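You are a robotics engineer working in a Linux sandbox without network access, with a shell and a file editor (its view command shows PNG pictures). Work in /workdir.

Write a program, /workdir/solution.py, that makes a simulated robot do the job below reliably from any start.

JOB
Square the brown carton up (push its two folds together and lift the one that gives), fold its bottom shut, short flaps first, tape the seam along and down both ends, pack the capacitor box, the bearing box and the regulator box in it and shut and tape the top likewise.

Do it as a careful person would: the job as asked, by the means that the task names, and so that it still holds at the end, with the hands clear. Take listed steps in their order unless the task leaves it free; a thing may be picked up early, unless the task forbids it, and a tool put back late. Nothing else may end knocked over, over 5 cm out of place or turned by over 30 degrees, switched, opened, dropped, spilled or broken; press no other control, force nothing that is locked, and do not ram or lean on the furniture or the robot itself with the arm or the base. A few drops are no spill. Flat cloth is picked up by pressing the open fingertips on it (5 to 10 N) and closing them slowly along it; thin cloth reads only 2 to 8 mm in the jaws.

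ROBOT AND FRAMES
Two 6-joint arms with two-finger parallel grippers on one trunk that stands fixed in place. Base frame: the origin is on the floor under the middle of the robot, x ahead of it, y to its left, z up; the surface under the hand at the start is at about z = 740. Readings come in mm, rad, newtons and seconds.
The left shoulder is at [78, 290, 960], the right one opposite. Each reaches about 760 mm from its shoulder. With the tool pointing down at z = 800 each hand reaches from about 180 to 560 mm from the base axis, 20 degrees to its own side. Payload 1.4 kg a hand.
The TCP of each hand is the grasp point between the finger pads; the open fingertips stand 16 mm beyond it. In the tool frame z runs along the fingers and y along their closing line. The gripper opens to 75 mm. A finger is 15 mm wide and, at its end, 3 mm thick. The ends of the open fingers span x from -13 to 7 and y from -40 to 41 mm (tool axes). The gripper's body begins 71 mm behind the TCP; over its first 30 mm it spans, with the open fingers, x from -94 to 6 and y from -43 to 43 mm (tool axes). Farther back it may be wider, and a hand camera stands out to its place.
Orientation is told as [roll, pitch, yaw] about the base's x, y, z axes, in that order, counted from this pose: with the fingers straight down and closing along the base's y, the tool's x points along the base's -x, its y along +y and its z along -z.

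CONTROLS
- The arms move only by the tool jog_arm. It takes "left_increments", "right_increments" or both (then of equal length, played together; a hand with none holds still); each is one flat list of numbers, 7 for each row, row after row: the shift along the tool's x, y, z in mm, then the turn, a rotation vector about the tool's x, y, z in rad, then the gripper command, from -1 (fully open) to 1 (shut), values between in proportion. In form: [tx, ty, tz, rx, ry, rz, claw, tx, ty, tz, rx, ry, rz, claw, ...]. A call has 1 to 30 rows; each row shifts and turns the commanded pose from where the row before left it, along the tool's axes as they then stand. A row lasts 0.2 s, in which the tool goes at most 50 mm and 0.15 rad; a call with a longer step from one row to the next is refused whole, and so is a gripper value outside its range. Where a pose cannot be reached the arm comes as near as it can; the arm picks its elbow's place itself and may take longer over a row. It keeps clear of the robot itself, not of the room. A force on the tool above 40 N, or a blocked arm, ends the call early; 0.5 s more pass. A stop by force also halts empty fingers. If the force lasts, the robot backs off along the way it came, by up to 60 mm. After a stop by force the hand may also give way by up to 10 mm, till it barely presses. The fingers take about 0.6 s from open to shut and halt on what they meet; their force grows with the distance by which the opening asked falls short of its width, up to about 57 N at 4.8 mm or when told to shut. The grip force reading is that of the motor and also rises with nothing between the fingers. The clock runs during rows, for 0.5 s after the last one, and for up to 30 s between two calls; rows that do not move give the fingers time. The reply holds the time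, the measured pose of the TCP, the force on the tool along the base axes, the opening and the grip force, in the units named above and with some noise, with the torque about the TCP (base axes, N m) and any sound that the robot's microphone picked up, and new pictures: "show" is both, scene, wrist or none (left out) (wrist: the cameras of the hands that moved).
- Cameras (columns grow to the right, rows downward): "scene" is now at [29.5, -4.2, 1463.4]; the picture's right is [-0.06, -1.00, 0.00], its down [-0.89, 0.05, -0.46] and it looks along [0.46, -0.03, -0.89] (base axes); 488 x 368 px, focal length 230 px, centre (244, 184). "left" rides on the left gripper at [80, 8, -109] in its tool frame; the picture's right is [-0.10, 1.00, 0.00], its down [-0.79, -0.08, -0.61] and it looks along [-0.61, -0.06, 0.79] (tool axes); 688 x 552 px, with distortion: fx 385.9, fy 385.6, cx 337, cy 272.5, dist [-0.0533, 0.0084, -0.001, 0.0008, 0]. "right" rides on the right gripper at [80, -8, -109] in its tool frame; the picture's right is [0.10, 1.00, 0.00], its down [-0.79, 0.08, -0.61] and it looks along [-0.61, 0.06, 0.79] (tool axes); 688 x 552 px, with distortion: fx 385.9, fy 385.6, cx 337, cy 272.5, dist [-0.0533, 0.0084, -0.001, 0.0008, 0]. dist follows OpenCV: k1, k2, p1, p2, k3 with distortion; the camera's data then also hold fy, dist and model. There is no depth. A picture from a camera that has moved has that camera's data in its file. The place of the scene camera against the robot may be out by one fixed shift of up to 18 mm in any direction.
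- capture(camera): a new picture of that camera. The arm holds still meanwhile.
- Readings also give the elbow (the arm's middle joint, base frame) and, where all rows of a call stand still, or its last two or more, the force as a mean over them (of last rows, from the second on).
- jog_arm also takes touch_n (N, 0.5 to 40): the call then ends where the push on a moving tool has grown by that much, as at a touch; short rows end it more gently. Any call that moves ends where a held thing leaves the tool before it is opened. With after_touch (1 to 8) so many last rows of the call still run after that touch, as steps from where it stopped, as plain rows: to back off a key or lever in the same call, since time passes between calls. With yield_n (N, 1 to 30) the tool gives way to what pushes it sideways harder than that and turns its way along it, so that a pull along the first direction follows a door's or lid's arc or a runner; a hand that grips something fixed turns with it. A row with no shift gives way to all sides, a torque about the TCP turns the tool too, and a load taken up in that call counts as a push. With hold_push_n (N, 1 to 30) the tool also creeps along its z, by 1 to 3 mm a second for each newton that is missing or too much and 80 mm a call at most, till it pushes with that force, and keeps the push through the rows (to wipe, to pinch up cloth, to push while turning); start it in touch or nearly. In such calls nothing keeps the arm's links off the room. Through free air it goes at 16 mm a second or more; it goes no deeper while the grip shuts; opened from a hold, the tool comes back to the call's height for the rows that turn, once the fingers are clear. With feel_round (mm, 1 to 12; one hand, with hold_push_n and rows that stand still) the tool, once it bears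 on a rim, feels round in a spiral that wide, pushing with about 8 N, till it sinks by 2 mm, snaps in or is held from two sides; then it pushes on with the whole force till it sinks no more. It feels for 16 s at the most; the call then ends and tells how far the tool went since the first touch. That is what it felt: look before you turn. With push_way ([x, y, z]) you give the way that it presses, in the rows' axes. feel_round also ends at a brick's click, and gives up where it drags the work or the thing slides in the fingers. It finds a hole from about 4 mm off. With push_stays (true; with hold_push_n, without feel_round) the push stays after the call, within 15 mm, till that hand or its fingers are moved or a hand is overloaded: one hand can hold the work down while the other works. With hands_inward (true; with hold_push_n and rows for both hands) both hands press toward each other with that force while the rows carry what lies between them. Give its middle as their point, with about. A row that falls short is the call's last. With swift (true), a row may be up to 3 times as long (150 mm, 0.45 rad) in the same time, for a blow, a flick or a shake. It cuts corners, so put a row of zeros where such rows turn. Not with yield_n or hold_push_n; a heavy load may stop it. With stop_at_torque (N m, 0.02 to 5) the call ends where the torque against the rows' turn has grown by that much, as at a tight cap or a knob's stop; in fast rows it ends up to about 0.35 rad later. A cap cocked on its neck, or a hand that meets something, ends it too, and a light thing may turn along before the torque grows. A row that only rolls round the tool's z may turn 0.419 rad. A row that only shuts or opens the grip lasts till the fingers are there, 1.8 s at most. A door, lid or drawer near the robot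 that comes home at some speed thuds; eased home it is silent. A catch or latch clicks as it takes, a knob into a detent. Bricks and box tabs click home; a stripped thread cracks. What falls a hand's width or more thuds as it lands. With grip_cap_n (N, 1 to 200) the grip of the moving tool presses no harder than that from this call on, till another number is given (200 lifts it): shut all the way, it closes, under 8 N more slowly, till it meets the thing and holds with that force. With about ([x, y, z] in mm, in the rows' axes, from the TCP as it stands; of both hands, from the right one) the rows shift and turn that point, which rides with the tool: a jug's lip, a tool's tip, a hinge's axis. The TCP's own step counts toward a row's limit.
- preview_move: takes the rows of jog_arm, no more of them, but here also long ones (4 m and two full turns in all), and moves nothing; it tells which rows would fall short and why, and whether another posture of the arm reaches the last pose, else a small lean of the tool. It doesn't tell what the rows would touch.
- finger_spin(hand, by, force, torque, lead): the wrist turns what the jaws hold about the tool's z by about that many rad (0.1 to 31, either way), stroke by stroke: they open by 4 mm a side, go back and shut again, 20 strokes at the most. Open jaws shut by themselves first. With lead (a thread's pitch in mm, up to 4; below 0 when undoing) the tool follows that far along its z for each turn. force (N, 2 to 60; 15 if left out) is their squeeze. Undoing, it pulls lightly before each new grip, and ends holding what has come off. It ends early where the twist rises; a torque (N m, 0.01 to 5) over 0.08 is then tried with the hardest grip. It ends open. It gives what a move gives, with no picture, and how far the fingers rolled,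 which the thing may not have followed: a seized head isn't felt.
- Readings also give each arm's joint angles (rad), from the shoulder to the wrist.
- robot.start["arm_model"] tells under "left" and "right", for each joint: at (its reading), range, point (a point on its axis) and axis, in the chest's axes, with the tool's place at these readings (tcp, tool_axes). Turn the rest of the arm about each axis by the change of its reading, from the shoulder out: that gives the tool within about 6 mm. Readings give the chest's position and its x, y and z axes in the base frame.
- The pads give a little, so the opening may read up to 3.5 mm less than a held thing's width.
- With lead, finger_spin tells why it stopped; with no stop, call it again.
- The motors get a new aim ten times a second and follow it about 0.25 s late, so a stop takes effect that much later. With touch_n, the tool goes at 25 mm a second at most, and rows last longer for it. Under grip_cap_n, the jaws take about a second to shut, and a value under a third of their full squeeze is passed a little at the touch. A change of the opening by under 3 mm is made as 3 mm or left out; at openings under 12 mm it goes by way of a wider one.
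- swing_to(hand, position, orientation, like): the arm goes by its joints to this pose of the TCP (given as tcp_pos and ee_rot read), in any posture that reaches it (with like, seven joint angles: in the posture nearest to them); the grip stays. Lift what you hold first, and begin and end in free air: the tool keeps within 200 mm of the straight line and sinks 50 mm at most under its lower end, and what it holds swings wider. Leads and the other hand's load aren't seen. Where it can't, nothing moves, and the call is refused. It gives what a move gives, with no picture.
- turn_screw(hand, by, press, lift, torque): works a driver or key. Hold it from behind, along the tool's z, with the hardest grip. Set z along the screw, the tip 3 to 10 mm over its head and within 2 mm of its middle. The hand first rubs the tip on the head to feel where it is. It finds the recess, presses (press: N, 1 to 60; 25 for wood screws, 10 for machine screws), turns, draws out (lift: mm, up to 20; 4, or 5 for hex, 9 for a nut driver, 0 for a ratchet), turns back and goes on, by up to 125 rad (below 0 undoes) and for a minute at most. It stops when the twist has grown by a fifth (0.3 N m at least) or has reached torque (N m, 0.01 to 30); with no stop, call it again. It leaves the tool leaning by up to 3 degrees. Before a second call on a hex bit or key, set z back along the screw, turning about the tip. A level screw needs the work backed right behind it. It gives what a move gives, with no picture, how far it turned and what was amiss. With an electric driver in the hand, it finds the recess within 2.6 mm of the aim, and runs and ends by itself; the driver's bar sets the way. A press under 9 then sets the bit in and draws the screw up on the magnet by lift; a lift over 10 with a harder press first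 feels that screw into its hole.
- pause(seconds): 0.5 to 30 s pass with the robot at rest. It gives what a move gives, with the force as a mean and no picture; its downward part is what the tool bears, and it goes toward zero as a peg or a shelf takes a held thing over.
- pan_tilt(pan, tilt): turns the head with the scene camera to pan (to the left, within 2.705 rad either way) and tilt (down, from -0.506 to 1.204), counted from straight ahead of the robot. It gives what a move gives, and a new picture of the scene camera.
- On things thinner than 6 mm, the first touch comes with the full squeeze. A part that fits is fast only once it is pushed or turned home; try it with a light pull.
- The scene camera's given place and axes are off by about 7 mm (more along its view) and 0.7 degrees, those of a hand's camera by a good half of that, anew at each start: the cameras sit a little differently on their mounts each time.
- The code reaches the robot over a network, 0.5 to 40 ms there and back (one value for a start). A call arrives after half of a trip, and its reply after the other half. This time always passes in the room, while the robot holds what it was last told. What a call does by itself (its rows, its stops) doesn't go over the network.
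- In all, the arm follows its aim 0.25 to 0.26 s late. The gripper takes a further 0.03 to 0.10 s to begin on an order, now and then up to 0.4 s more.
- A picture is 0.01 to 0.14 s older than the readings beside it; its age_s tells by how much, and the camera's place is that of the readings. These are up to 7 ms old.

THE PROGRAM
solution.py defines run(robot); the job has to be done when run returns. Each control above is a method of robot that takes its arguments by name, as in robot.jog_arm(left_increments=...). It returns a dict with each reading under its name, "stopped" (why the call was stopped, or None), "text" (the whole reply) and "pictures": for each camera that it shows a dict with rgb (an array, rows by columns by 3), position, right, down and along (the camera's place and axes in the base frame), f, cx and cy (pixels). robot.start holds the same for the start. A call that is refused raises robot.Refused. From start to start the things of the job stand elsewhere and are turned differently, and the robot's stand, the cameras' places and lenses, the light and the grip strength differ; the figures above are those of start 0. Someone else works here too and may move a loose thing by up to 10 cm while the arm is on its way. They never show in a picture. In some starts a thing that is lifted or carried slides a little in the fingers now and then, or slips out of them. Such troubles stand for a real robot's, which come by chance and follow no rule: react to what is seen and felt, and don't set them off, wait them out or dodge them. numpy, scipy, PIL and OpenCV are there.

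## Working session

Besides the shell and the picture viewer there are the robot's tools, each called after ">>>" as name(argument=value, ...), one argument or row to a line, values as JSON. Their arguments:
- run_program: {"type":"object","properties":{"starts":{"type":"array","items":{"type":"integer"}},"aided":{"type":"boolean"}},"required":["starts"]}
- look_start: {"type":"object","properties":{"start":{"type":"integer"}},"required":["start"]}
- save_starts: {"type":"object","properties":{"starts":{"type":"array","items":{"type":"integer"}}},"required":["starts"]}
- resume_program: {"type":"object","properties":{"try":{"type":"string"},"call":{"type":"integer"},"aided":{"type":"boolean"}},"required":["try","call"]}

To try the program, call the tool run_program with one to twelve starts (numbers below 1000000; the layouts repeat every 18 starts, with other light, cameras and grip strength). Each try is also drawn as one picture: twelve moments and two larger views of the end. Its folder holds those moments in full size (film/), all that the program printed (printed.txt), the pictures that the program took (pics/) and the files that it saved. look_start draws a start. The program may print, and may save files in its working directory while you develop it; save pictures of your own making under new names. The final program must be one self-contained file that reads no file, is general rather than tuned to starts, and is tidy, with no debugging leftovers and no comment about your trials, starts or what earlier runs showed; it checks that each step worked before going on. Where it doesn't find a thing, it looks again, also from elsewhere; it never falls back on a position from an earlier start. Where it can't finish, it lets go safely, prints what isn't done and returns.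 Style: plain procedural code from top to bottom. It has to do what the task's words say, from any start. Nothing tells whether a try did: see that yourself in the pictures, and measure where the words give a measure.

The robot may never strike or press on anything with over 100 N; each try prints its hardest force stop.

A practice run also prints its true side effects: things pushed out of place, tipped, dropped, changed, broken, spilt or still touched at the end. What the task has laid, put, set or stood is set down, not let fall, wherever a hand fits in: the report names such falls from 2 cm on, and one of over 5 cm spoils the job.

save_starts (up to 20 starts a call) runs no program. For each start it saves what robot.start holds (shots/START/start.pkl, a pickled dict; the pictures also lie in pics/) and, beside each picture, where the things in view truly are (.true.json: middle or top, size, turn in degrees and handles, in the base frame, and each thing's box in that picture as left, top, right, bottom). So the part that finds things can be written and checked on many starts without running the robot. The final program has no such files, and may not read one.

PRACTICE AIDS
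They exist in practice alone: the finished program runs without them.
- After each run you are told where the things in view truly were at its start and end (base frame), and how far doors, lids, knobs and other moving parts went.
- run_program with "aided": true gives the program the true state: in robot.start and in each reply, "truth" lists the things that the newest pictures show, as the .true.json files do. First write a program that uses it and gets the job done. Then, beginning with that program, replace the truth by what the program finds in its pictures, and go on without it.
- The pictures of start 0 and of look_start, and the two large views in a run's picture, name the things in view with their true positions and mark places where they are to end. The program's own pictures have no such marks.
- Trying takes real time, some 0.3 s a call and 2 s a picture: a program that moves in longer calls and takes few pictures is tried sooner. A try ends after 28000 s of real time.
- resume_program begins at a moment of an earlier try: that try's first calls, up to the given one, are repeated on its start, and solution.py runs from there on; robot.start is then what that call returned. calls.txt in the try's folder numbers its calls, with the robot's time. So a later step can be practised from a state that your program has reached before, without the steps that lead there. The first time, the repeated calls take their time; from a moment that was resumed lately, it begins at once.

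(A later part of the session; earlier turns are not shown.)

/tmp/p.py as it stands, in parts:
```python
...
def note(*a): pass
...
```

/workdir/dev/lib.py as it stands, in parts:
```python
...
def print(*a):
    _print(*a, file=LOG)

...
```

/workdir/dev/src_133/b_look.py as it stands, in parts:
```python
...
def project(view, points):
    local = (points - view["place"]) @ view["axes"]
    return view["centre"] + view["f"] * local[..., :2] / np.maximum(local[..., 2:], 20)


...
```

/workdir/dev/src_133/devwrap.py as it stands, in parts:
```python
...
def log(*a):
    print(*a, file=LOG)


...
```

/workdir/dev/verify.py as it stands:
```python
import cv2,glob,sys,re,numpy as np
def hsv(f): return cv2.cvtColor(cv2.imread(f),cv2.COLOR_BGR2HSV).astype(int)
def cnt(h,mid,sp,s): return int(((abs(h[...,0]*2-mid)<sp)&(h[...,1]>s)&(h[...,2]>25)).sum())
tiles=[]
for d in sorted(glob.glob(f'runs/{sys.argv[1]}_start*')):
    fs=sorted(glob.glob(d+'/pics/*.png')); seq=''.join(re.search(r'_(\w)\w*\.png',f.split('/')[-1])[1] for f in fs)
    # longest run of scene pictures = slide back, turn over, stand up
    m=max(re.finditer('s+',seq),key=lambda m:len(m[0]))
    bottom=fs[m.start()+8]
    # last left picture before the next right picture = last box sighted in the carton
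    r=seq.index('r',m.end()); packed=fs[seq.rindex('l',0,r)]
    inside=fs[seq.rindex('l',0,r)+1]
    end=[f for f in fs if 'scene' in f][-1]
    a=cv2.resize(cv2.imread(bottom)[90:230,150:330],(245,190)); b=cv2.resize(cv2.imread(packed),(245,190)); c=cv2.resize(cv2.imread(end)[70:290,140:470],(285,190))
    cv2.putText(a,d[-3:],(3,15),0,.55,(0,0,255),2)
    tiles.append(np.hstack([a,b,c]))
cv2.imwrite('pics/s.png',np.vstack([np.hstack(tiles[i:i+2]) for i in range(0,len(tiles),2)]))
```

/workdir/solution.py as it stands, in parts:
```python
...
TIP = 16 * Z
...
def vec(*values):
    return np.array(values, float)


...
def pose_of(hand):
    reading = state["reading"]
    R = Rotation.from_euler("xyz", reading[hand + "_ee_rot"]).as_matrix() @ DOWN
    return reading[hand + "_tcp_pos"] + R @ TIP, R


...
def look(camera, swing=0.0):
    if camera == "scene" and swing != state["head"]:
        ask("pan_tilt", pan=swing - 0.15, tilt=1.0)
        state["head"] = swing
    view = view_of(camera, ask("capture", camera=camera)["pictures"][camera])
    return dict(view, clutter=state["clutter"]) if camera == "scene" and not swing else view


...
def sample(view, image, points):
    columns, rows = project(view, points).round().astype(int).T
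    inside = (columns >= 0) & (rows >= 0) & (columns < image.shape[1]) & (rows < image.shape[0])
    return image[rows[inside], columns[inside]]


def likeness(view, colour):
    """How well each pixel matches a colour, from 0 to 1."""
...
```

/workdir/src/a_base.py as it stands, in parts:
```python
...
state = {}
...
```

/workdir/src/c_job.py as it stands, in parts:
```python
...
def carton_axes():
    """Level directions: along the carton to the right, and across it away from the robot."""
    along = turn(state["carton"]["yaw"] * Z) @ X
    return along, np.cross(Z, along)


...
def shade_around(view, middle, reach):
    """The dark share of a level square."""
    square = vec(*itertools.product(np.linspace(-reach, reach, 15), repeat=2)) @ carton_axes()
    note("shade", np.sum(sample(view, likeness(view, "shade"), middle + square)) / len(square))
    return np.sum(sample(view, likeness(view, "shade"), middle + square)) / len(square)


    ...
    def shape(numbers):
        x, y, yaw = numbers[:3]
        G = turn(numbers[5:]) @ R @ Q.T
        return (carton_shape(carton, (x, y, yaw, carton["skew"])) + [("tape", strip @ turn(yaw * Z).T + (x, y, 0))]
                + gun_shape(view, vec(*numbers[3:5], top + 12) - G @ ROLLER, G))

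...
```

View /workdir/pics/s.png

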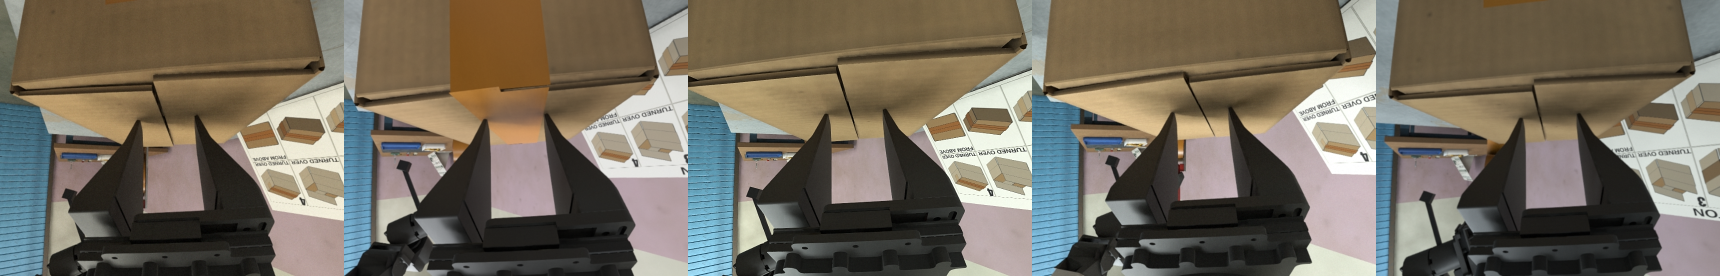

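```bash
cd /workdir; python3 - <<'E'
import glob,re,numpy as np
for side in ('bottom','top'):
    P=[]
    for f in sorted(glob.glob('runs/1[0-3]*/log.txt')):
        for l in open(f):
            if '== tape the '+side in l:
                d=dict(re.findall(r'\b([bt][bf])=(-?\d+)',l))
                if side[0]+'b' in d and side[0]+'f' in d: P.append((int(d[side[0]+'b']),int(d[side[0]+'f'])))
    P=np.array(P); print(side,len(P),'near',np.percentile(P[:,0],[0,10,50,90,100]),'far',np.percentile(P[:,1],[0,10,50,90,100]))
E
grep -n "CREASED" src/*.py | cut -c1-140
cat > /tmp/r.py <<'E'
import pickle,numpy as np,cv2
exec(open('/workdir/src/a_base.py').read()+open('/workdir/src/b_look.py').read()+open('/workdir/src/c_job.py').read())
D=pickle.load(open('/tmp/press.pkl','rb')); out={}
for d,n,w,v,card,shade,hid,(tip,R),carton in D:
    state['carton']=carton; along,across=carton_axes()
    g=cv2.imread(f'runs/{d}/c{n:04d}_left.png',0).astype('f4')
    A=np.arange(-22,22.1,.5); L=np.arange(-30,-10,2.)
    P=tip+A[None,:,None]*across+L[:,None,None]*along-6*Z
    px=project(v,P).astype('f4'); s=cv2.remap(g,px[...,0],px[...,1],1).mean(0)
    s=s/np.median(s)
    if s.min()<.8: out.setdefault(carton['stance'],[]).append(A[s.argmin()])
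for k,a in out.items(): print(k,len(a),np.percentile(a,[0,5,25,50,75,95,100]))
E
python3 /tmp/r.py
```

```text
bottom 68 near [42.  43.7 46.  47.  90. ] far [40. 41. 43. 46. 90.]
top 55 near [39.  40.4 42.  45.  46. ] far [43. 43. 46. 47. 48.]
src/a_base.py:30:KEPT_FOLD, LOCKING_FOLD, CREASED = 0.52, 65.0, 43.0
src/c_job.py:431:    move({"left": [pinch(65), pinch(CREASED)]}, step=12)
src/c_job.py:432:    return CREASED
src/c_job.py:671:    angle = CREASED if shade_around(view, seam_top(), 60) > 0.04 else 90.0
upright 48 [-22.    -14.875  -3.      0.5     2.      5.      9.5  ]
inverted 61 [-17.  -13.   -8.   -3.    1.5   7.5  21.5]
```

```bash
cd /workdir/src; ./sub c_job.py <<'E'
def press_flaps():
===>
def flap_stands(view, side):
    """A long flap that a finger has missed casts a shade, or fills the space above the top beside the left hand."""
    (tip, R), (along, across) = pose_of("left"), carton_axes()
    beside = tip + vec(*itertools.product(range(60, 101, 4), range(0, 37, 4))) @ vec(side * across, Z)
    filled = np.sum(sample(view, np.maximum(likeness(view, "card"), likeness(view, "shade")), beside)) / len(beside)
    note("filled", side, filled) if filled > 0.55 else None
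    return filled > 0.85 or shade_around(view, tip + R @ TIP - 25 * along + 35 * side * across, 20) > 0.08


def press_flaps():
=====
    spot += shift - shift @ along * along + state["seam correction"] * across
===>
    spot += shift - shift @ along * along + (state["seam correction"] - 2) * across
=====
    # It is dark under a flap that a finger has missed, and the next try keeps more to that side.
    view, tip = look("left"), pose_of("left")[0]
    middle = tip + R @ TIP - 25 * along
    near, far = (int(shade_around(view, middle + 35 * side * across, 20) > 0.08) for side in (-1, 1))
===>
    # After a miss, the next try keeps more to that side.
    view, tip = look("left"), pose_of("left")[0]
    near, far = (int(flap_stands(view, side)) for side in (-1, 1))
E
cd ..; sed -i 's/out.append((d\[5:\],n,want\[n\].*/out.append(1); r=[bool(flap_stands(v,k)) for k in (-1,1)]; any(r) and print(d,n,r)/; /^pickle.dump/,$d' /tmp/p.py; python3 /tmp/p.py; cd src; ./mkfinal; awk 'length>120' ../solution.py; wc -l ../solution.py; grep -n "note(\|DEV" ../solution.py; cp ../solution.py ../dev/final_136.py; cp -r . ../dev/src_136
```

```text
runs/107_start101 233 [True, False]
runs/107_start101 648 [True, False]
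runs/107_start101 668 [True, False]
runs/107_start101 688 [True, False]
runs/107_start101 730 [True, False]
runs/118_start119 240 [True, False]
runs/124_start119 258 [True, False]
runs/124_start137 214 [True, False]
runs/124_start137 235 [True, False]
 1804 11141 84445 ../solution.py
1804 ../solution.py
```

>>> run_program(
  starts=[184,185,186,187,188,189,190,191,192,193,194,195],
)

```text
start 184: the program ran to its end; ended at 926 s after 641 calls; force stops 0; side effects: none; picture: runs/136_start184/film.png
truly, at the start (base frame, mm): brown carton middle [440.0, -175.0, 742.0], turned -90.0 degrees; capacitor box middle [302.0, -25.0, 758.0], turned -4.0 degrees; brown carton inside top [395.0, -175.0, 818.0], turned -90.0 degrees; bearing box middle [430.0, 42.0, 754.0], turned 141.0 degrees; regulator box middle [361.0, 126.0, 762.0], turned -96.0 degrees; brown carton front bottom flap middle [351.0, -175.0, 742.0], turned to 0.0 degrees (shut 90.0, open 0.0); brown carton left bottom flap middle [355.0, -140.0, 748.0], turned to 0.0 degrees (shut 90.0, open 0.0); brown carton back bottom flap middle [351.0, -325.0, 751.0], turned to 0.0 degrees (shut 90.0, open 0.0); brown carton left wall middle [440.0, -140.0, 748.0], turned to 2.0 degrees (shut 90.0, open 0.0); brown carton back wall middle [440.0, -325.0, 751.0], turned to 178.0 degrees (shut 90.0, open 0.0); brown carton left top flap middle [525.0, -140.0, 748.0], turned to 0.0 degrees (shut 90.0, open 0.0); brown carton front top flap middle [529.0, -175.0, 742.0], turned to 0.0 degrees (shut 90.0, open 0.0); brown carton back top flap middle [529.0, -325.0, 751.0], turned to 0.0 degrees (shut 90.0, open 0.0)
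truly, at the end (base frame, mm): brown carton middle [512.0, -61.0, 792.0], turned -88.0 degrees; red tape gun middle [453.0, -612.0, 769.0], turned 13.0 degrees; brown carton left wall middle [432.0, 46.0, 792.0], turned to 87.4 degrees (shut 90.0, open 0.0); brown carton left top flap middle [435.0, 8.0, 838.0], turned to 91.2 degrees (shut 90.0, open 0.0)
truly, parts that move: brown carton front bottom flap turns from 90 (shut) to 0 (open) degrees: 0 at the start, -5.5 to 90.4 on the way, 90.2 at the end; brown carton left bottom flap turns from 90 (shut) to 0 (open) degrees: 0 at the start, 0 to 172 on the way, 89.9 at the end; brown carton back bottom flap turns from 90 (shut) to 0 (open) degrees: 0 at the start, -5.6 to 90.5 on the way, 90.2 at the end; brown carton left wall turns from 90 (shut) to 0 (open) degrees: 2 at the start, 2 to 135 on the way, 87.4 at the end; brown carton back wall turns from 90 (shut) to 0 (open) degrees: 178 at the start, 45 to 178 on the way, 92.6 at the end; brown carton left top flap turns from 90 (shut) to 0 (open) degrees: 0 at the start, -1.5 to 172 on the way, 91.2 at the end; brown carton front top flap turns from 90 (shut) to 0 (open) degrees: 0 at the start, -5.5 to 90.4 on the way, 90.3 at the end; brown carton back top flap turns from 90 (shut) to 0 (open) degrees: 0 at the start, -5.1 to 90.4 on the way, 90.4 at the end
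The carton is packed, shut and taped.

start 185: the program ran to its end; ended at 1001 s after 697 calls; force stops 0; side effects: none; picture: runs/136_start185/film.png
truly, at the start (base frame, mm): brown carton middle [459.0, -12.0, 742.0], turned -102.0 degrees; capacitor box middle [323.0, 314.0, 758.0], turned -18.0 degrees; brown carton inside top [415.0, -3.0, 818.0], turned -102.0 degrees; bearing box middle [309.0, 151.0, 754.0], turned 96.0 degrees; regulator box middle [514.0, 247.0, 762.0], turned 131.0 degrees; brown carton back bottom flap middle [342.0, -141.0, 751.0], turned to 0.0 degrees (shut 90.0, open 0.0); brown carton front bottom flap middle [372.0, 6.0, 742.0], turned to 0.0 degrees (shut 90.0, open 0.0); brown carton left bottom flap middle [383.0, 39.0, 748.0], turned to 0.0 degrees (shut 90.0, open 0.0); brown carton back wall middle [429.0, -159.0, 751.0], turned to 178.0 degrees (shut 90.0, open 0.0); brown carton left wall middle [466.0, 22.0, 748.0], turned to 2.0 degrees (shut 90.0, open 0.0); brown carton back top flap middle [516.0, -177.0, 751.0], turned to 0.0 degrees (shut 90.0, open 0.0); brown carton front top flap middle [546.0, -30.0, 742.0], turned to 0.0 degrees (shut 90.0, open 0.0); brown carton left top flap middle [549.0, 5.0, 748.0], turned to 0.0 degrees (shut 90.0, open 0.0)
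truly, at the end (base frame, mm): brown carton middle [517.0, -58.0, 792.0], turned -85.0 degrees; red tape gun middle [521.0, -472.0, 769.0], turned 9.0 degrees; brown carton left wall middle [430.0, 43.0, 792.0], turned to 87.4 degrees (shut 90.0, open 0.0); brown carton left top flap middle [435.0, 5.0, 834.0], turned to 97.6 degrees (shut 90.0, open 0.0)
truly, parts that move: brown carton back bottom flap turns from 90 (shut) to 0 (open) degrees: 0 at the start, -5.8 to 90.6 on the way, 90 at the end; brown carton front bottom flap turns from 90 (shut) to 0 (open) degrees: 0 at the start, -2.8 to 90.4 on the way, 90.2 at the end; brown carton left bottom flap turns from 90 (shut) to 0 (open) degrees: 0 at the start, 0 to 172 on the way, 89.7 at the end; brown carton back wall turns from 90 (shut) to 0 (open) degrees: 178 at the start, 45.9 to 178 on the way, 92.6 at the end; brown carton left wall turns from 90 (shut) to 0 (open) degrees: 2 at the start, 2 to 134.1 on the way, 87.4 at the end; brown carton back top flap turns from 90 (shut) to 0 (open) degrees: 0 at the start, -2.4 to 90.6 on the way, 90.4 at the end; brown carton front top flap turns from 90 (shut) to 0 (open) degrees: 0 at the start, -6.4 to 90.5 on the way, 90.5 at the end; brown carton left top flap turns from 90 (shut) to 0 (open) degrees: 0 at the start, -1.8 to 172 on the way, 97.6 at the end
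The carton is packed, shut and taped.

start 186: the program ran to its end; ended at 876 s after 605 calls; force stops 0; side effects: none; picture: runs/136_start186/film.png
truly, at the start (base frame, mm): brown carton middle [375.0, -150.0, 742.0], turned -81.0 degrees; capacitor box middle [348.0, 160.0, 758.0], turned -73.0 degrees; brown carton inside top [331.0, -157.0, 818.0], turned -81.0 degrees; bearing box middle [414.0, 45.0, 754.0], turned 22.0 degrees; regulator box middle [502.0, 148.0, 762.0], turned 177.0 degrees; brown carton left bottom flap middle [285.0, -129.0, 748.0], turned to 0.0 degrees (shut 90.0, open 0.0); brown carton front bottom flap middle [287.0, -164.0, 742.0], turned to 0.0 degrees (shut 90.0, open 0.0); brown carton left wall middle [369.0, -115.0, 748.0], turned to 2.0 degrees (shut 90.0, open 0.0); brown carton back bottom flap middle [311.0, -312.0, 751.0], turned to 0.0 degrees (shut 90.0, open 0.0); brown carton back wall middle [399.0, -298.0, 751.0], turned to 178.0 degrees (shut 90.0, open 0.0); brown carton left top flap middle [453.0, -101.0, 748.0], turned to 0.0 degrees (shut 90.0, open 0.0); brown carton front top flap middle [463.0, -135.0, 742.0], turned to 0.0 degrees (shut 90.0, open 0.0); brown carton back top flap middle [487.0, -283.0, 751.0], turned to 0.0 degrees (shut 90.0, open 0.0)
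truly, at the end (base frame, mm): brown carton middle [509.0, -66.0, 792.0], turned -88.0 degrees; brown carton left wall middle [429.0, 40.0, 792.0], turned to 87.4 degrees (shut 90.0, open 0.0); red tape gun middle [548.0, -602.0, 769.0], turned 15.0 degrees; brown carton left top flap middle [432.0, 2.0, 836.0], turned to 95.3 degrees (shut 90.0, open 0.0)
truly, parts that move: brown carton left bottom flap turns from 90 (shut) to 0 (open) degrees: 0 at the start, 0 to 172 on the way, 91.1 at the end; brown carton front bottom flap turns from 90 (shut) to 0 (open) degrees: 0 at the start, -10.4 to 90.4 on the way, 90.2 at the end; brown carton left wall turns from 90 (shut) to 0 (open) degrees: 2 at the start, 2 to 135 on the way, 87.4 at the end; brown carton back bottom flap turns from 90 (shut) to 0 (open) degrees: 0 at the start, -5.5 to 90.4 on the way, 90.2 at the end; brown carton back wall turns from 90 (shut) to 0 (open) degrees: 178 at the start, 45 to 178 on the way, 92.6 at the end; brown carton left top flap turns from 90 (shut) to 0 (open) degrees: 0 at the start, -0.2 to 172 on the way, 95.3 at the end; brown carton front top flap turns from 90 (shut) to 0 (open) degrees: 0 at the start, -6.1 to 90.5 on the way, 90.4 at the end; brown carton back top flap turns from 90 (shut) to 0 (open) degrees: 0 at the start, -5.7 to 90.4 on the way, 90.4 at the end
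The carton is packed, shut and taped.

start 187: the program ran to its end; ended at 872 s after 605 calls; force stops 0; side effects: none; picture: runs/136_start187/film.png
truly, at the start (base frame, mm): brown carton middle [340.0, -215.0, 742.0], turned -99.0 degrees; capacitor box middle [398.0, 137.0, 758.0], turned -139.0 degrees; brown carton inside top [296.0, -208.0, 818.0], turned -99.0 degrees; bearing box middle [274.0, 27.0, 754.0], turned -77.0 degrees; regulator box middle [506.0, 126.0, 762.0], turned 81.0 degrees; brown carton left wall middle [346.0, -180.0, 748.0], turned to 2.0 degrees (shut 90.0, open 0.0); brown carton left bottom flap middle [262.0, -166.0, 748.0], turned to 0.0 degrees (shut 90.0, open 0.0); brown carton front bottom flap middle [253.0, -200.0, 742.0], turned to 0.0 degrees (shut 90.0, open 0.0); brown carton left top flap middle [430.0, -194.0, 748.0], turned to 0.0 degrees (shut 90.0, open 0.0); brown carton front top flap middle [428.0, -229.0, 742.0], turned to 0.0 degrees (shut 90.0, open 0.0); brown carton back wall middle [316.0, -363.0, 751.0], turned to 178.0 degrees (shut 90.0, open 0.0); brown carton back bottom flap middle [228.0, -348.0, 751.0], turned to 0.0 degrees (shut 90.0, open 0.0); brown carton back top flap middle [404.0, -377.0, 751.0], turned to 0.0 degrees (shut 90.0, open 0.0); carton leaflet middle [719.0, -250.0, 873.0], turned -90.0 degrees; red tape gun middle [354.0, -616.0, 769.0], turned 10.0 degrees
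truly, at the end (base frame, mm): brown carton middle [512.0, -63.0, 792.0], turned -86.0 degrees; red tape gun middle [356.0, -624.0, 769.0], turned 7.0 degrees; brown carton left wall middle [428.0, 40.0, 792.0], turned to 87.4 degrees (shut 90.0, open 0.0); brown carton left top flap middle [432.0, 3.0, 835.0], turned to 97.0 degrees (shut 90.0, open 0.0)
truly, parts that move: brown carton left wall turns from 90 (shut) to 0 (open) degrees: 2 at the start, 2 to 134.9 on the way, 87.4 at the end; brown carton left bottom flap turns from 90 (shut) to 0 (open) degrees: 0 at the start, 0 to 172 on the way, 89.8 at the end; brown carton front bottom flap turns from 90 (shut) to 0 (open) degrees: 0 at the start, -4.4 to 90.5 on the way, 90.3 at the end; brown carton left top flap turns from 90 (shut) to 0 (open) degrees: 0 at the start, -1.5 to 172 on the way, 97 at the end; brown carton front top flap turns from 90 (shut) to 0 (open) degrees: 0 at the start, -5.4 to 90.5 on the way, 90.4 at the end; brown carton back wall turns from 90 (shut) to 0 (open) degrees: 178 at the start, 45.1 to 178 on the way, 92.6 at the end; brown carton back bottom flap turns from 90 (shut) to 0 (open) degrees: 0 at the start, -5.7 to 90.5 on the way, 90.2 at the end; brown carton back top flap turns from 90 (shut) to 0 (open) degrees: 0 at the start, -3.2 to 90.5 on the way, 90.5 at the end
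The carton is packed, shut and taped.

start 188: the program ran to its end; ended at 940 s after 652 calls; force stops 0; side effects: none; picture: runs/136_start188/film.png
truly, at the start (base frame, mm): capacitor box middle [351.0, -29.0, 758.0], turned 142.0 degrees; brown carton inside top [496.0, -183.0, 818.0], turned -103.0 degrees; bearing box middle [372.0, 69.0, 754.0], turned 58.0 degrees; regulator box middle [543.0, 102.0, 762.0], turned -100.0 degrees; brown carton back bottom flap middle [418.0, -319.0, 751.0], turned to 0.0 degrees (shut 90.0, open 0.0); brown carton right bottom flap middle [414.0, -354.0, 744.0], turned to -0.0 degrees (shut 90.0, open 0.0); brown carton front bottom flap middle [453.0, -173.0, 742.0], turned to 0.0 degrees (shut 90.0, open 0.0); brown carton left bottom flap middle [464.0, -140.0, 748.0], turned to 0.0 degrees (shut 90.0, open 0.0); brown carton back wall middle [505.0, -339.0, 751.0], turned to 178.0 degrees (shut 90.0, open 0.0); brown carton left wall middle [547.0, -159.0, 748.0], turned to 2.0 degrees (shut 90.0, open 0.0); brown carton back top flap middle [591.0, -360.0, 751.0], turned to 0.0 degrees (shut 90.0, open 0.0); brown carton front top flap middle [626.0, -214.0, 742.0], turned to 0.0 degrees (shut 90.0, open 0.0); brown carton left top flap middle [630.0, -179.0, 748.0], turned to 0.0 degrees (shut 90.0, open 0.0)
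truly, at the end (base frame, mm): brown carton left wall middle [439.0, 33.0, 792.0], turned to 88.9 degrees (shut 90.0, open 0.0)
truly, parts that move: brown carton back bottom flap turns from 90 (shut) to 0 (open) degrees: 0 at the start, -3 to 90.3 on the way, 90.1 at the end; brown carton right bottom flap turns from 90 (shut) to 0 (open) degrees: -0 at the start, -0 to 143.3 on the way, 89.7 at the end; brown carton front bottom flap turns from 90 (shut) to 0 (open) degrees: 0 at the start, -11.8 to 90.3 on the way, 90.1 at the end; brown carton left bottom flap turns from 90 (shut) to 0 (open) degrees: 0 at the start, 0 to 164.9 on the way, 89.7 at the end; brown carton back wall turns from 90 (shut) to 0 (open) degrees: 178 at the start, 45 to 178 on the way, 91.1 at the end; brown carton left wall turns from 90 (shut) to 0 (open) degrees: 2 at the start, 2 to 135 on the way, 88.9 at the end; brown carton back top flap turns from 90 (shut) to 0 (open) degrees: 0 at the start, -8.8 to 90.4 on the way, 90.3 at the end; brown carton front top flap turns from 90 (shut) to 0 (open) degrees: 0 at the start, -2.4 to 90.3 on the way, 90.3 at the end
The carton is packed, shut and taped.

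start 189: the program ran to its end; ended at 827 s after 565 calls; force stops 0; side effects: none; picture: runs/136_start189/film.png
truly, at the start (base frame, mm): brown carton middle [476.0, -199.0, 742.0], turned -76.0 degrees; capacitor box middle [268.0, -6.0, 758.0], turned -163.0 degrees; brown carton inside top [433.0, -210.0, 818.0], turned -76.0 degrees; bearing box middle [277.0, -84.0, 754.0], turned -130.0 degrees; regulator box middle [531.0, 12.0, 762.0], turned -88.0 degrees; brown carton left bottom flap middle [385.0, -186.0, 748.0], turned to 0.0 degrees (shut 90.0, open 0.0); brown carton front bottom flap middle [390.0, -221.0, 742.0], turned to 0.0 degrees (shut 90.0, open 0.0); brown carton back bottom flap middle [428.0, -366.0, 751.0], turned to 0.0 degrees (shut 90.0, open 0.0); brown carton left wall middle [467.0, -165.0, 748.0], turned to 2.0 degrees (shut 90.0, open 0.0); brown carton back wall middle [514.0, -344.0, 751.0], turned to 178.0 degrees (shut 90.0, open 0.0); brown carton left top flap middle [550.0, -144.0, 748.0], turned to 0.0 degrees (shut 90.0, open 0.0); brown carton front top flap middle [562.0, -177.0, 742.0], turned to 0.0 degrees (shut 90.0, open 0.0); brown carton back top flap middle [600.0, -322.0, 751.0], turned to 0.0 degrees (shut 90.0, open 0.0)
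truly, at the end (base frame, mm): brown carton middle [512.0, -68.0, 792.0], turned -90.0 degrees; red tape gun middle [366.0, -670.0, 769.0], turned 15.0 degrees; brown carton left wall middle [434.0, 40.0, 792.0], turned to 87.8 degrees (shut 90.0, open 0.0); brown carton left top flap middle [435.0, 2.0, 837.0], turned to 93.8 degrees (shut 90.0, open 0.0)
truly, parts that move: brown carton left bottom flap turns from 90 (shut) to 0 (open) degrees: 0 at the start, 0 to 172 on the way, 89.7 at the end; brown carton front bottom flap turns from 90 (shut) to 0 (open) degrees: 0 at the start, -7.5 to 90.4 on the way, 90.1 at the end; brown carton back bottom flap turns from 90 (shut) to 0 (open) degrees: 0 at the start, -3.8 to 90.4 on the way, 90.1 at the end; brown carton left wall turns from 90 (shut) to 0 (open) degrees: 2 at the start, 2 to 135 on the way, 87.8 at the end; brown carton back wall turns from 90 (shut) to 0 (open) degrees: 178 at the start, 45 to 178 on the way, 92.2 at the end; brown carton left top flap turns from 90 (shut) to 0 (open) degrees: 0 at the start, -0.7 to 172 on the way, 93.8 at the end; brown carton front top flap turns from 90 (shut) to 0 (open) degrees: 0 at the start, -4.9 to 90.4 on the way, 90.4 at the end; brown carton back top flap turns from 90 (shut) to 0 (open) degrees: 0 at the start, -7.1 to 90.4 on the way, 90.3 at the end
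The carton is packed, shut and taped.

start 190: the program ran to its end; ended at 822 s after 553 calls; force stops 0; side effects: none; picture: runs/136_start190/film.png
truly, at the start (base frame, mm): brown carton middle [290.0, -125.0, 742.0], turned -90.0 degrees; capacitor box middle [424.0, 26.0, 758.0], turned -12.0 degrees; brown carton inside top [245.0, -125.0, 818.0], turned -90.0 degrees; bearing box middle [283.0, 155.0, 754.0], turned -90.0 degrees; regulator box middle [427.0, 170.0, 762.0], turned -36.0 degrees; brown carton left wall middle [290.0, -90.0, 748.0], turned to 2.0 degrees (shut 90.0, open 0.0); brown carton back wall middle [290.0, -275.0, 751.0], turned to 178.0 degrees (shut 90.0, open 0.0); brown carton front bottom flap middle [201.0, -125.0, 742.0], turned to 0.0 degrees (shut 90.0, open 0.0); brown carton left bottom flap middle [205.0, -90.0, 748.0], turned to 0.0 degrees (shut 90.0, open 0.0); brown carton back bottom flap middle [201.0, -275.0, 751.0], turned to 0.0 degrees (shut 90.0, open 0.0); brown carton front top flap middle [379.0, -125.0, 742.0], turned to 0.0 degrees (shut 90.0, open 0.0); brown carton left top flap middle [375.0, -90.0, 748.0], turned to 0.0 degrees (shut 90.0, open 0.0); brown carton back top flap middle [379.0, -275.0, 751.0], turned to 0.0 degrees (shut 90.0, open 0.0); carton leaflet middle [669.0, -200.0, 873.0], turned -90.0 degrees
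truly, at the end (base frame, mm): brown carton middle [514.0, -74.0, 792.0], turned -89.0 degrees; red tape gun middle [297.0, -565.0, 769.0], turned 14.0 degrees; brown carton left wall middle [436.0, 33.0, 792.0], turned to 87.4 degrees (shut 90.0, open 0.0)
truly, parts that move: brown carton left wall turns from 90 (shut) to 0 (open) degrees: 2 at the start, 2 to 135 on the way, 87.4 at the end; brown carton back wall turns from 90 (shut) to 0 (open) degrees: 178 at the start, 45 to 178 on the way, 92.6 at the end; brown carton front bottom flap turns from 90 (shut) to 0 (open) degrees: 0 at the start, -10.6 to 90.4 on the way, 90 at the end; brown carton left bottom flap turns from 90 (shut) to 0 (open) degrees: 0 at the start, 0 to 172 on the way, 90.2 at the end; brown carton back bottom flap turns from 90 (shut) to 0 (open) degrees: 0 at the start, -4.1 to 89.7 on the way, 89.7 at the end; brown carton front top flap turns from 90 (shut) to 0 (open) degrees: 0 at the start, -2.2 to 89.8 on the way, 89.7 at the end; brown carton left top flap turns from 90 (shut) to 0 (open) degrees: 0 at the start, 0 to 172 on the way, 90.1 at the end; brown carton back top flap turns from 90 (shut) to 0 (open) degrees: 0 at the start, -7.8 to 90.3 on the way, 90.3 at the end
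The carton is packed, shut and taped.

start 191: the program ran to its end; ended at 1054 s after 734 calls; force stops 0; side effects: none; picture: runs/136_start191/film.png
truly, at the start (base frame, mm): brown carton middle [340.0, -143.0, 742.0], turned -88.0 degrees; capacitor box middle [232.0, 101.0, 758.0], turned -39.0 degrees; brown carton inside top [296.0, -145.0, 818.0], turned -88.0 degrees; bearing box middle [504.0, 117.0, 754.0], turned 130.0 degrees; regulator box middle [437.0, 233.0, 762.0], turned -48.0 degrees; brown carton left wall middle [339.0, -108.0, 748.0], turned to 2.0 degrees (shut 90.0, open 0.0); brown carton front top flap middle [429.0, -140.0, 742.0], turned to 0.0 degrees (shut 90.0, open 0.0); brown carton left top flap middle [423.0, -105.0, 748.0], turned to 0.0 degrees (shut 90.0, open 0.0); brown carton back wall middle [346.0, -293.0, 751.0], turned to 178.0 degrees (shut 90.0, open 0.0); brown carton left bottom flap middle [254.0, -112.0, 748.0], turned to 0.0 degrees (shut 90.0, open 0.0); brown carton front bottom flap middle [251.0, -147.0, 742.0], turned to 0.0 degrees (shut 90.0, open 0.0); brown carton back top flap middle [435.0, -289.0, 751.0], turned to 0.0 degrees (shut 90.0, open 0.0); brown carton back bottom flap middle [258.0, -297.0, 751.0], turned to 0.0 degrees (shut 90.0, open 0.0); carton leaflet middle [710.0, -177.0, 873.0], turned -77.0 degrees; red tape gun middle [367.0, -548.0, 769.0], turned 3.0 degrees
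truly, at the end (base frame, mm): brown carton middle [507.0, -60.0, 792.0], turned -85.0 degrees; red tape gun middle [363.0, -553.0, 769.0], turned -2.0 degrees; brown carton left wall middle [421.0, 43.0, 792.0], turned to 88.3 degrees (shut 90.0, open 0.0); brown carton left top flap middle [425.0, 5.0, 836.0], turned to 95.3 degrees (shut 90.0, open 0.0)
truly, parts that move: brown carton left wall turns from 90 (shut) to 0 (open) degrees: 2 at the start, 2 to 135 on the way, 88.3 at the end; brown carton front top flap turns from 90 (shut) to 0 (open) degrees: 0 at the start, -6.2 to 90.5 on the way, 90.5 at the end; brown carton left top flap turns from 90 (shut) to 0 (open) degrees: 0 at the start, 0 to 172 on the way, 95.3 at the end; brown carton back wall turns from 90 (shut) to 0 (open) degrees: 178 at the start, 45 to 178 on the way, 91.7 at the end; brown carton left bottom flap turns from 90 (shut) to 0 (open) degrees: 0 at the start, 0 to 172 on the way, 89.8 at the end; brown carton front bottom flap turns from 90 (shut) to 0 (open) degrees: 0 at the start, -6 to 90.5 on the way, 90.2 at the end; brown carton back top flap turns from 90 (shut) to 0 (open) degrees: 0 at the start, -5.8 to 90.4 on the way, 90.3 at the end; brown carton back bottom flap turns from 90 (shut) to 0 (open) degrees: 0 at the start, -4.4 to 90.4 on the way, 90.2 at the end
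The carton is packed, shut and taped.

start 192: the program ran to its end; ended at 863 s after 597 calls; force stops 0; side effects: none; picture: runs/136_start192/film.png
truly, at the start (base frame, mm): brown carton middle [437.0, -228.0, 742.0], turned -83.0 degrees; capacitor box middle [405.0, -35.0, 758.0], turned -55.0 degrees; brown carton inside top [393.0, -233.0, 818.0], turned -83.0 degrees; bearing box middle [550.0, -30.0, 754.0], turned -40.0 degrees; regulator box middle [605.0, 68.0, 762.0], turned -153.0 degrees; brown carton left bottom flap middle [349.0, -203.0, 748.0], turned to 0.0 degrees (shut 90.0, open 0.0); brown carton front bottom flap middle [349.0, -239.0, 742.0], turned to 0.0 degrees (shut 90.0, open 0.0); brown carton left wall middle [433.0, -193.0, 748.0], turned to 2.0 degrees (shut 90.0, open 0.0); brown carton back bottom flap middle [367.0, -387.0, 751.0], turned to 0.0 degrees (shut 90.0, open 0.0); brown carton back wall middle [455.0, -377.0, 751.0], turned to 178.0 degrees (shut 90.0, open 0.0); brown carton left top flap middle [517.0, -183.0, 748.0], turned to 0.0 degrees (shut 90.0, open 0.0); brown carton front top flap middle [525.0, -217.0, 742.0], turned to 0.0 degrees (shut 90.0, open 0.0); brown carton back top flap middle [543.0, -366.0, 751.0], turned to 0.0 degrees (shut 90.0, open 0.0)
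truly, at the end (base frame, mm): brown carton middle [516.0, -80.0, 792.0], turned -92.0 degrees; red tape gun middle [490.0, -641.0, 769.0], turned 6.0 degrees; brown carton left wall middle [442.0, 31.0, 792.0], turned to 88.2 degrees (shut 90.0, open 0.0)
truly, parts that move: brown carton left bottom flap turns from 90 (shut) to 0 (open) degrees: 0 at the start, 0 to 165 on the way, 89.7 at the end; brown carton front bottom flap turns from 90 (shut) to 0 (open) degrees: 0 at the start, -12.2 to 90.3 on the way, 90 at the end; brown carton left wall turns from 90 (shut) to 0 (open) degrees: 2 at the start, 2 to 133 on the way, 88.2 at the end; brown carton back bottom flap turns from 90 (shut) to 0 (open) degrees: 0 at the start, -6.6 to 90.3 on the way, 90.1 at the end; brown carton back wall turns from 90 (shut) to 0 (open) degrees: 178 at the start, 47 to 178 on the way, 91.8 at the end; brown carton left top flap turns from 90 (shut) to 0 (open) degrees: 0 at the start, -1.5 to 163.2 on the way, 91.2 at the end; brown carton front top flap turns from 90 (shut) to 0 (open) degrees: 0 at the start, -6.3 to 90.4 on the way, 90.3 at the end; brown carton back top flap turns from 90 (shut) to 0 (open) degrees: 0 at the start, -8 to 90.5 on the way, 90.4 at the end
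The carton is packed, shut and taped.

start 193: the program ran to its end; ended at 1033 s after 693 calls; force stops 0; side effects: none; picture: runs/136_start193/film.png
truly, at the start (base frame, mm): brown carton middle [468.0, -87.0, 742.0], turned -102.0 degrees; capacitor box middle [257.0, 167.0, 758.0], turned -68.0 degrees; brown carton inside top [425.0, -78.0, 818.0], turned -102.0 degrees; bearing box middle [605.0, 115.0, 754.0], turned -73.0 degrees; regulator box middle [409.0, 190.0, 762.0], turned 120.0 degrees; brown carton back bottom flap middle [350.0, -215.0, 751.0], turned to 0.0 degrees (shut 90.0, open 0.0); brown carton front bottom flap middle [381.0, -69.0, 742.0], turned to 0.0 degrees (shut 90.0, open 0.0); brown carton left bottom flap middle [392.0, -35.0, 748.0], turned to 0.0 degrees (shut 90.0, open 0.0); brown carton back wall middle [437.0, -234.0, 751.0], turned to 178.0 degrees (shut 90.0, open 0.0); brown carton left wall middle [475.0, -53.0, 748.0], turned to 2.0 degrees (shut 90.0, open 0.0); brown carton back top flap middle [524.0, -252.0, 751.0], turned to 0.0 degrees (shut 90.0, open 0.0); brown carton front top flap middle [555.0, -106.0, 742.0], turned to 0.0 degrees (shut 90.0, open 0.0); brown carton left top flap middle [559.0, -70.0, 748.0], turned to 0.0 degrees (shut 90.0, open 0.0)
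truly, at the end (base frame, mm): brown carton middle [505.0, -62.0, 792.0], turned -86.0 degrees; red tape gun middle [411.0, -573.0, 769.0], turned 12.0 degrees; brown carton left wall middle [421.0, 41.0, 792.0], turned to 87.4 degrees (shut 90.0, open 0.0); brown carton left top flap middle [425.0, 3.0, 838.0], turned to 91.3 degrees (shut 90.0, open 0.0)
truly, parts that move: brown carton back bottom flap turns from 90 (shut) to 0 (open) degrees: 0 at the start, -5.7 to 90.3 on the way, 90.1 at the end; brown carton front bottom flap turns from 90 (shut) to 0 (open) degrees: 0 at the start, -5.8 to 90.4 on the way, 90 at the end; brown carton left bottom flap turns from 90 (shut) to 0 (open) degrees: 0 at the start, 0 to 172 on the way, 89.9 at the end; brown carton back wall turns from 90 (shut) to 0 (open) degrees: 178 at the start, 47 to 178 on the way, 92.6 at the end; brown carton left wall turns from 90 (shut) to 0 (open) degrees: 2 at the start, 2 to 133 on the way, 87.4 at the end; brown carton back top flap turns from 90 (shut) to 0 (open) degrees: 0 at the start, -4 to 90.5 on the way, 90.4 at the end; brown carton front top flap turns from 90 (shut) to 0 (open) degrees: 0 at the start, -5.1 to 90.4 on the way, 90.3 at the end; brown carton left top flap turns from 90 (shut) to 0 (open) degrees: 0 at the start, 0 to 172 on the way, 91.3 at the end
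The carton is packed, shut and taped.

start 194: the program ran to its end; ended at 1017 s after 684 calls; force stops 0; side effects: none; picture: runs/136_start194/film.png
truly, at the start (base frame, mm): brown carton middle [417.0, -188.0, 742.0], turned -61.0 degrees; capacitor box middle [414.0, 105.0, 758.0], turned -90.0 degrees; brown carton inside top [378.0, -210.0, 818.0], turned -61.0 degrees; bearing box middle [513.0, 166.0, 754.0], turned 126.0 degrees; regulator box middle [618.0, -21.0, 762.0], turned -139.0 degrees; brown carton left bottom flap middle [325.0, -199.0, 748.0], turned to 0.0 degrees (shut 90.0, open 0.0); brown carton front bottom flap middle [339.0, -231.0, 742.0], turned to 0.0 degrees (shut 90.0, open 0.0); brown carton left wall middle [400.0, -158.0, 748.0], turned to 2.0 degrees (shut 90.0, open 0.0); brown carton back bottom flap middle [412.0, -362.0, 751.0], turned to 0.0 degrees (shut 90.0, open 0.0); brown carton back wall middle [489.0, -319.0, 751.0], turned to 178.0 degrees (shut 90.0, open 0.0); brown carton left top flap middle [474.0, -116.0, 748.0], turned to 0.0 degrees (shut 90.0, open 0.0); brown carton front top flap middle [495.0, -145.0, 742.0], turned to 0.0 degrees (shut 90.0, open 0.0); brown carton back top flap middle [567.0, -276.0, 751.0], turned to 0.0 degrees (shut 90.0, open 0.0)
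truly, at the end (base frame, mm): brown carton middle [509.0, -64.0, 792.0], turned -86.0 degrees; red tape gun middle [468.0, -623.0, 769.0], turned 2.0 degrees; brown carton left wall middle [425.0, 40.0, 792.0], turned to 87.4 degrees (shut 90.0, open 0.0); brown carton left top flap middle [429.0, 2.0, 835.0], turned to 96.8 degrees (shut 90.0, open 0.0)
truly, parts that move: brown carton left bottom flap turns from 90 (shut) to 0 (open) degrees: 0 at the start, 0 to 172 on the way, 89.8 at the end; brown carton front bottom flap turns from 90 (shut) to 0 (open) degrees: 0 at the start, -9 to 90.5 on the way, 90.2 at the end; brown carton left wall turns from 90 (shut) to 0 (open) degrees: 2 at the start, 2 to 135 on the way, 87.4 at the end; brown carton back bottom flap turns from 90 (shut) to 0 (open) degrees: 0 at the start, -4.7 to 90.5 on the way, 90.2 at the end; brown carton back wall turns from 90 (shut) to 0 (open) degrees: 178 at the start, 45 to 178 on the way, 92.6 at the end; brown carton left top flap turns from 90 (shut) to 0 (open) degrees: 0 at the start, 0 to 172 on the way, 96.8 at the end; brown carton front top flap turns from 90 (shut) to 0 (open) degrees: 0 at the start, -5.1 to 90.5 on the way, 90.5 at the end; brown carton back top flap turns from 90 (shut) to 0 (open) degrees: 0 at the start, -4.9 to 90.4 on the way, 90.4 at the end
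The carton is packed, shut and taped.

start 195: the program ran to its end; ended at 843 s after 590 calls; force stops 0; side effects: none; picture: runs/136_start195/film.png
truly, at the start (base frame, mm): brown carton middle [350.0, 5.0, 742.0], turned -85.0 degrees; capacitor box middle [532.0, 264.0, 758.0], turned 0.0 degrees; brown carton inside top [306.0, 2.0, 818.0], turned -85.0 degrees; bearing box middle [614.0, 100.0, 754.0], turned 90.0 degrees; regulator box middle [438.0, 223.0, 762.0], turned 109.0 degrees; brown carton back wall middle [362.0, -144.0, 751.0], turned to 178.0 degrees (shut 90.0, open 0.0); brown carton back bottom flap middle [274.0, -151.0, 751.0], turned to 0.0 degrees (shut 90.0, open 0.0); brown carton front bottom flap middle [262.0, -2.0, 742.0], turned to 0.0 degrees (shut 90.0, open 0.0); brown carton back top flap middle [451.0, -137.0, 751.0], turned to 0.0 degrees (shut 90.0, open 0.0); brown carton left wall middle [348.0, 40.0, 748.0], turned to 2.0 degrees (shut 90.0, open 0.0); brown carton left bottom flap middle [263.0, 33.0, 748.0], turned to 0.0 degrees (shut 90.0, open 0.0); brown carton front top flap middle [439.0, 12.0, 742.0], turned to 0.0 degrees (shut 90.0, open 0.0); brown carton left top flap middle [432.0, 47.0, 748.0], turned to 0.0 degrees (shut 90.0, open 0.0)
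truly, at the end (base frame, mm): brown carton middle [512.0, -64.0, 792.0], turned -87.0 degrees; red tape gun middle [528.0, -497.0, 769.0], turned 27.0 degrees; brown carton left wall middle [430.0, 41.0, 792.0], turned to 87.9 degrees (shut 90.0, open 0.0); brown carton left top flap middle [433.0, 3.0, 836.0], turned to 94.8 degrees (shut 90.0, open 0.0)
truly, parts that move: brown carton back wall turns from 90 (shut) to 0 (open) degrees: 178 at the start, 45 to 178 on the way, 92.1 at the end; brown carton back bottom flap turns from 90 (shut) to 0 (open) degrees: 0 at the start, -5.5 to 90.4 on the way, 90.2 at the end; brown carton front bottom flap turns from 90 (shut) to 0 (open) degrees: 0 at the start, -7.1 to 90.5 on the way, 90.2 at the end; brown carton back top flap turns from 90 (shut) to 0 (open) degrees: 0 at the start, -4.9 to 90.5 on the way, 90.4 at the end; brown carton left wall turns from 90 (shut) to 0 (open) degrees: 2 at the start, 2 to 135 on the way, 87.9 at the end; brown carton left bottom flap turns from 90 (shut) to 0 (open) degrees: 0 at the start, 0 to 172 on the way, 89.8 at the end; brown carton front top flap turns from 90 (shut) to 0 (open) degrees: 0 at the start, -5.3 to 90.5 on the way, 90.5 at the end; brown carton left top flap turns from 90 (shut) to 0 (open) degrees: 0 at the start, 0 to 172 on the way, 94.8 at the end
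The carton is packed, shut and taped.
```

```bash
cd /workdir; python3 dev/verify.py 136; python3 - <<'E'
import cv2,numpy as np
a=cv2.imread('pics/s.png'); w=a.shape[1]//4
b=np.hstack([cv2.resize(cv2.imread(f'runs/{r}/c{n:04d}_left.png'),(w,int(w*.8))) for r,n in (('118_start119',240),('124_start119',258),('124_start137',214),('124_start137',235))])
cv2.imwrite('pics/s.png',np.vstack([a[:,:4*w],b]))
E
grep -A4 "^  212 pressed\|^  233 pressed" runs/124_start137/log.txt | cut -c1-150; grep -A4 "^  256 pressed" runs/124_start119/log.txt | cut -c1-150
```

```text
  212 pressed [-1.4  0.7  4. ] | w=87 bb=90 bf=88 bl=95 br=90 [ 401. -263.  866.] yaw -56
  214 shade 0.08469645 | w=87 bb=90 bf=88 bl=95 br=90 [ 401. -263.  866.] yaw -56
  214 shade 0.0 | w=87 bb=90 bf=88 bl=95 br=90 [ 401. -263.  866.] yaw -56
  214 !! the long flaps did not shut 42.2 21.8 | w=87 bb=90 bf=88 bl=95 br=90 [ 401. -263.  866.] yaw -56
  226 shade 0.1331217 | w=87 bb=53 bf=51 bl=95 br=89 [ 400. -262.  866.] yaw -56
--
  233 pressed [-0.7  0.9  5.8] | w=87 bb=90 bf=88 bl=95 br=90 [ 401. -262.  866.] yaw -55
  235 shade 0.08687132 | w=87 bb=90 bf=88 bl=95 br=90 [ 400. -262.  866.] yaw -55
  235 shade 0.0 | w=87 bb=90 bf=88 bl=95 br=90 [ 400. -262.  866.] yaw -55
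  235 !! the long flaps did not shut 42.0 21.8 | w=87 bb=90 bf=88 bl=95 br=90 [ 400. -262.  866.] yaw -55
  247 shade 0.13745064 | w=87 bb=53 bf=52 bl=95 br=90 [ 400. -261.  866.] yaw -56
  256 pressed [1.9 0.2 4.1] | w=87 bb=90 bf=88 bl=95 br=90 [ 405. -257.  866.] yaw -56
  258 shade 0.093438074 | w=87 bb=90 bf=88 bl=95 br=90 [ 405. -257.  866.] yaw -56
  258 shade 0.0 | w=87 bb=90 bf=88 bl=95 br=90 [ 405. -257.  866.] yaw -56
  258 !! the long flaps did not shut 41.9 21.8 | w=87 bb=90 bf=88 bl=95 br=90 [ 405. -257.  866.] yaw -56
  270 shade 0.13894336 | w=87 bb=53 bf=51 bl=95 br=89 [ 404. -255.  866.] yaw -57
```

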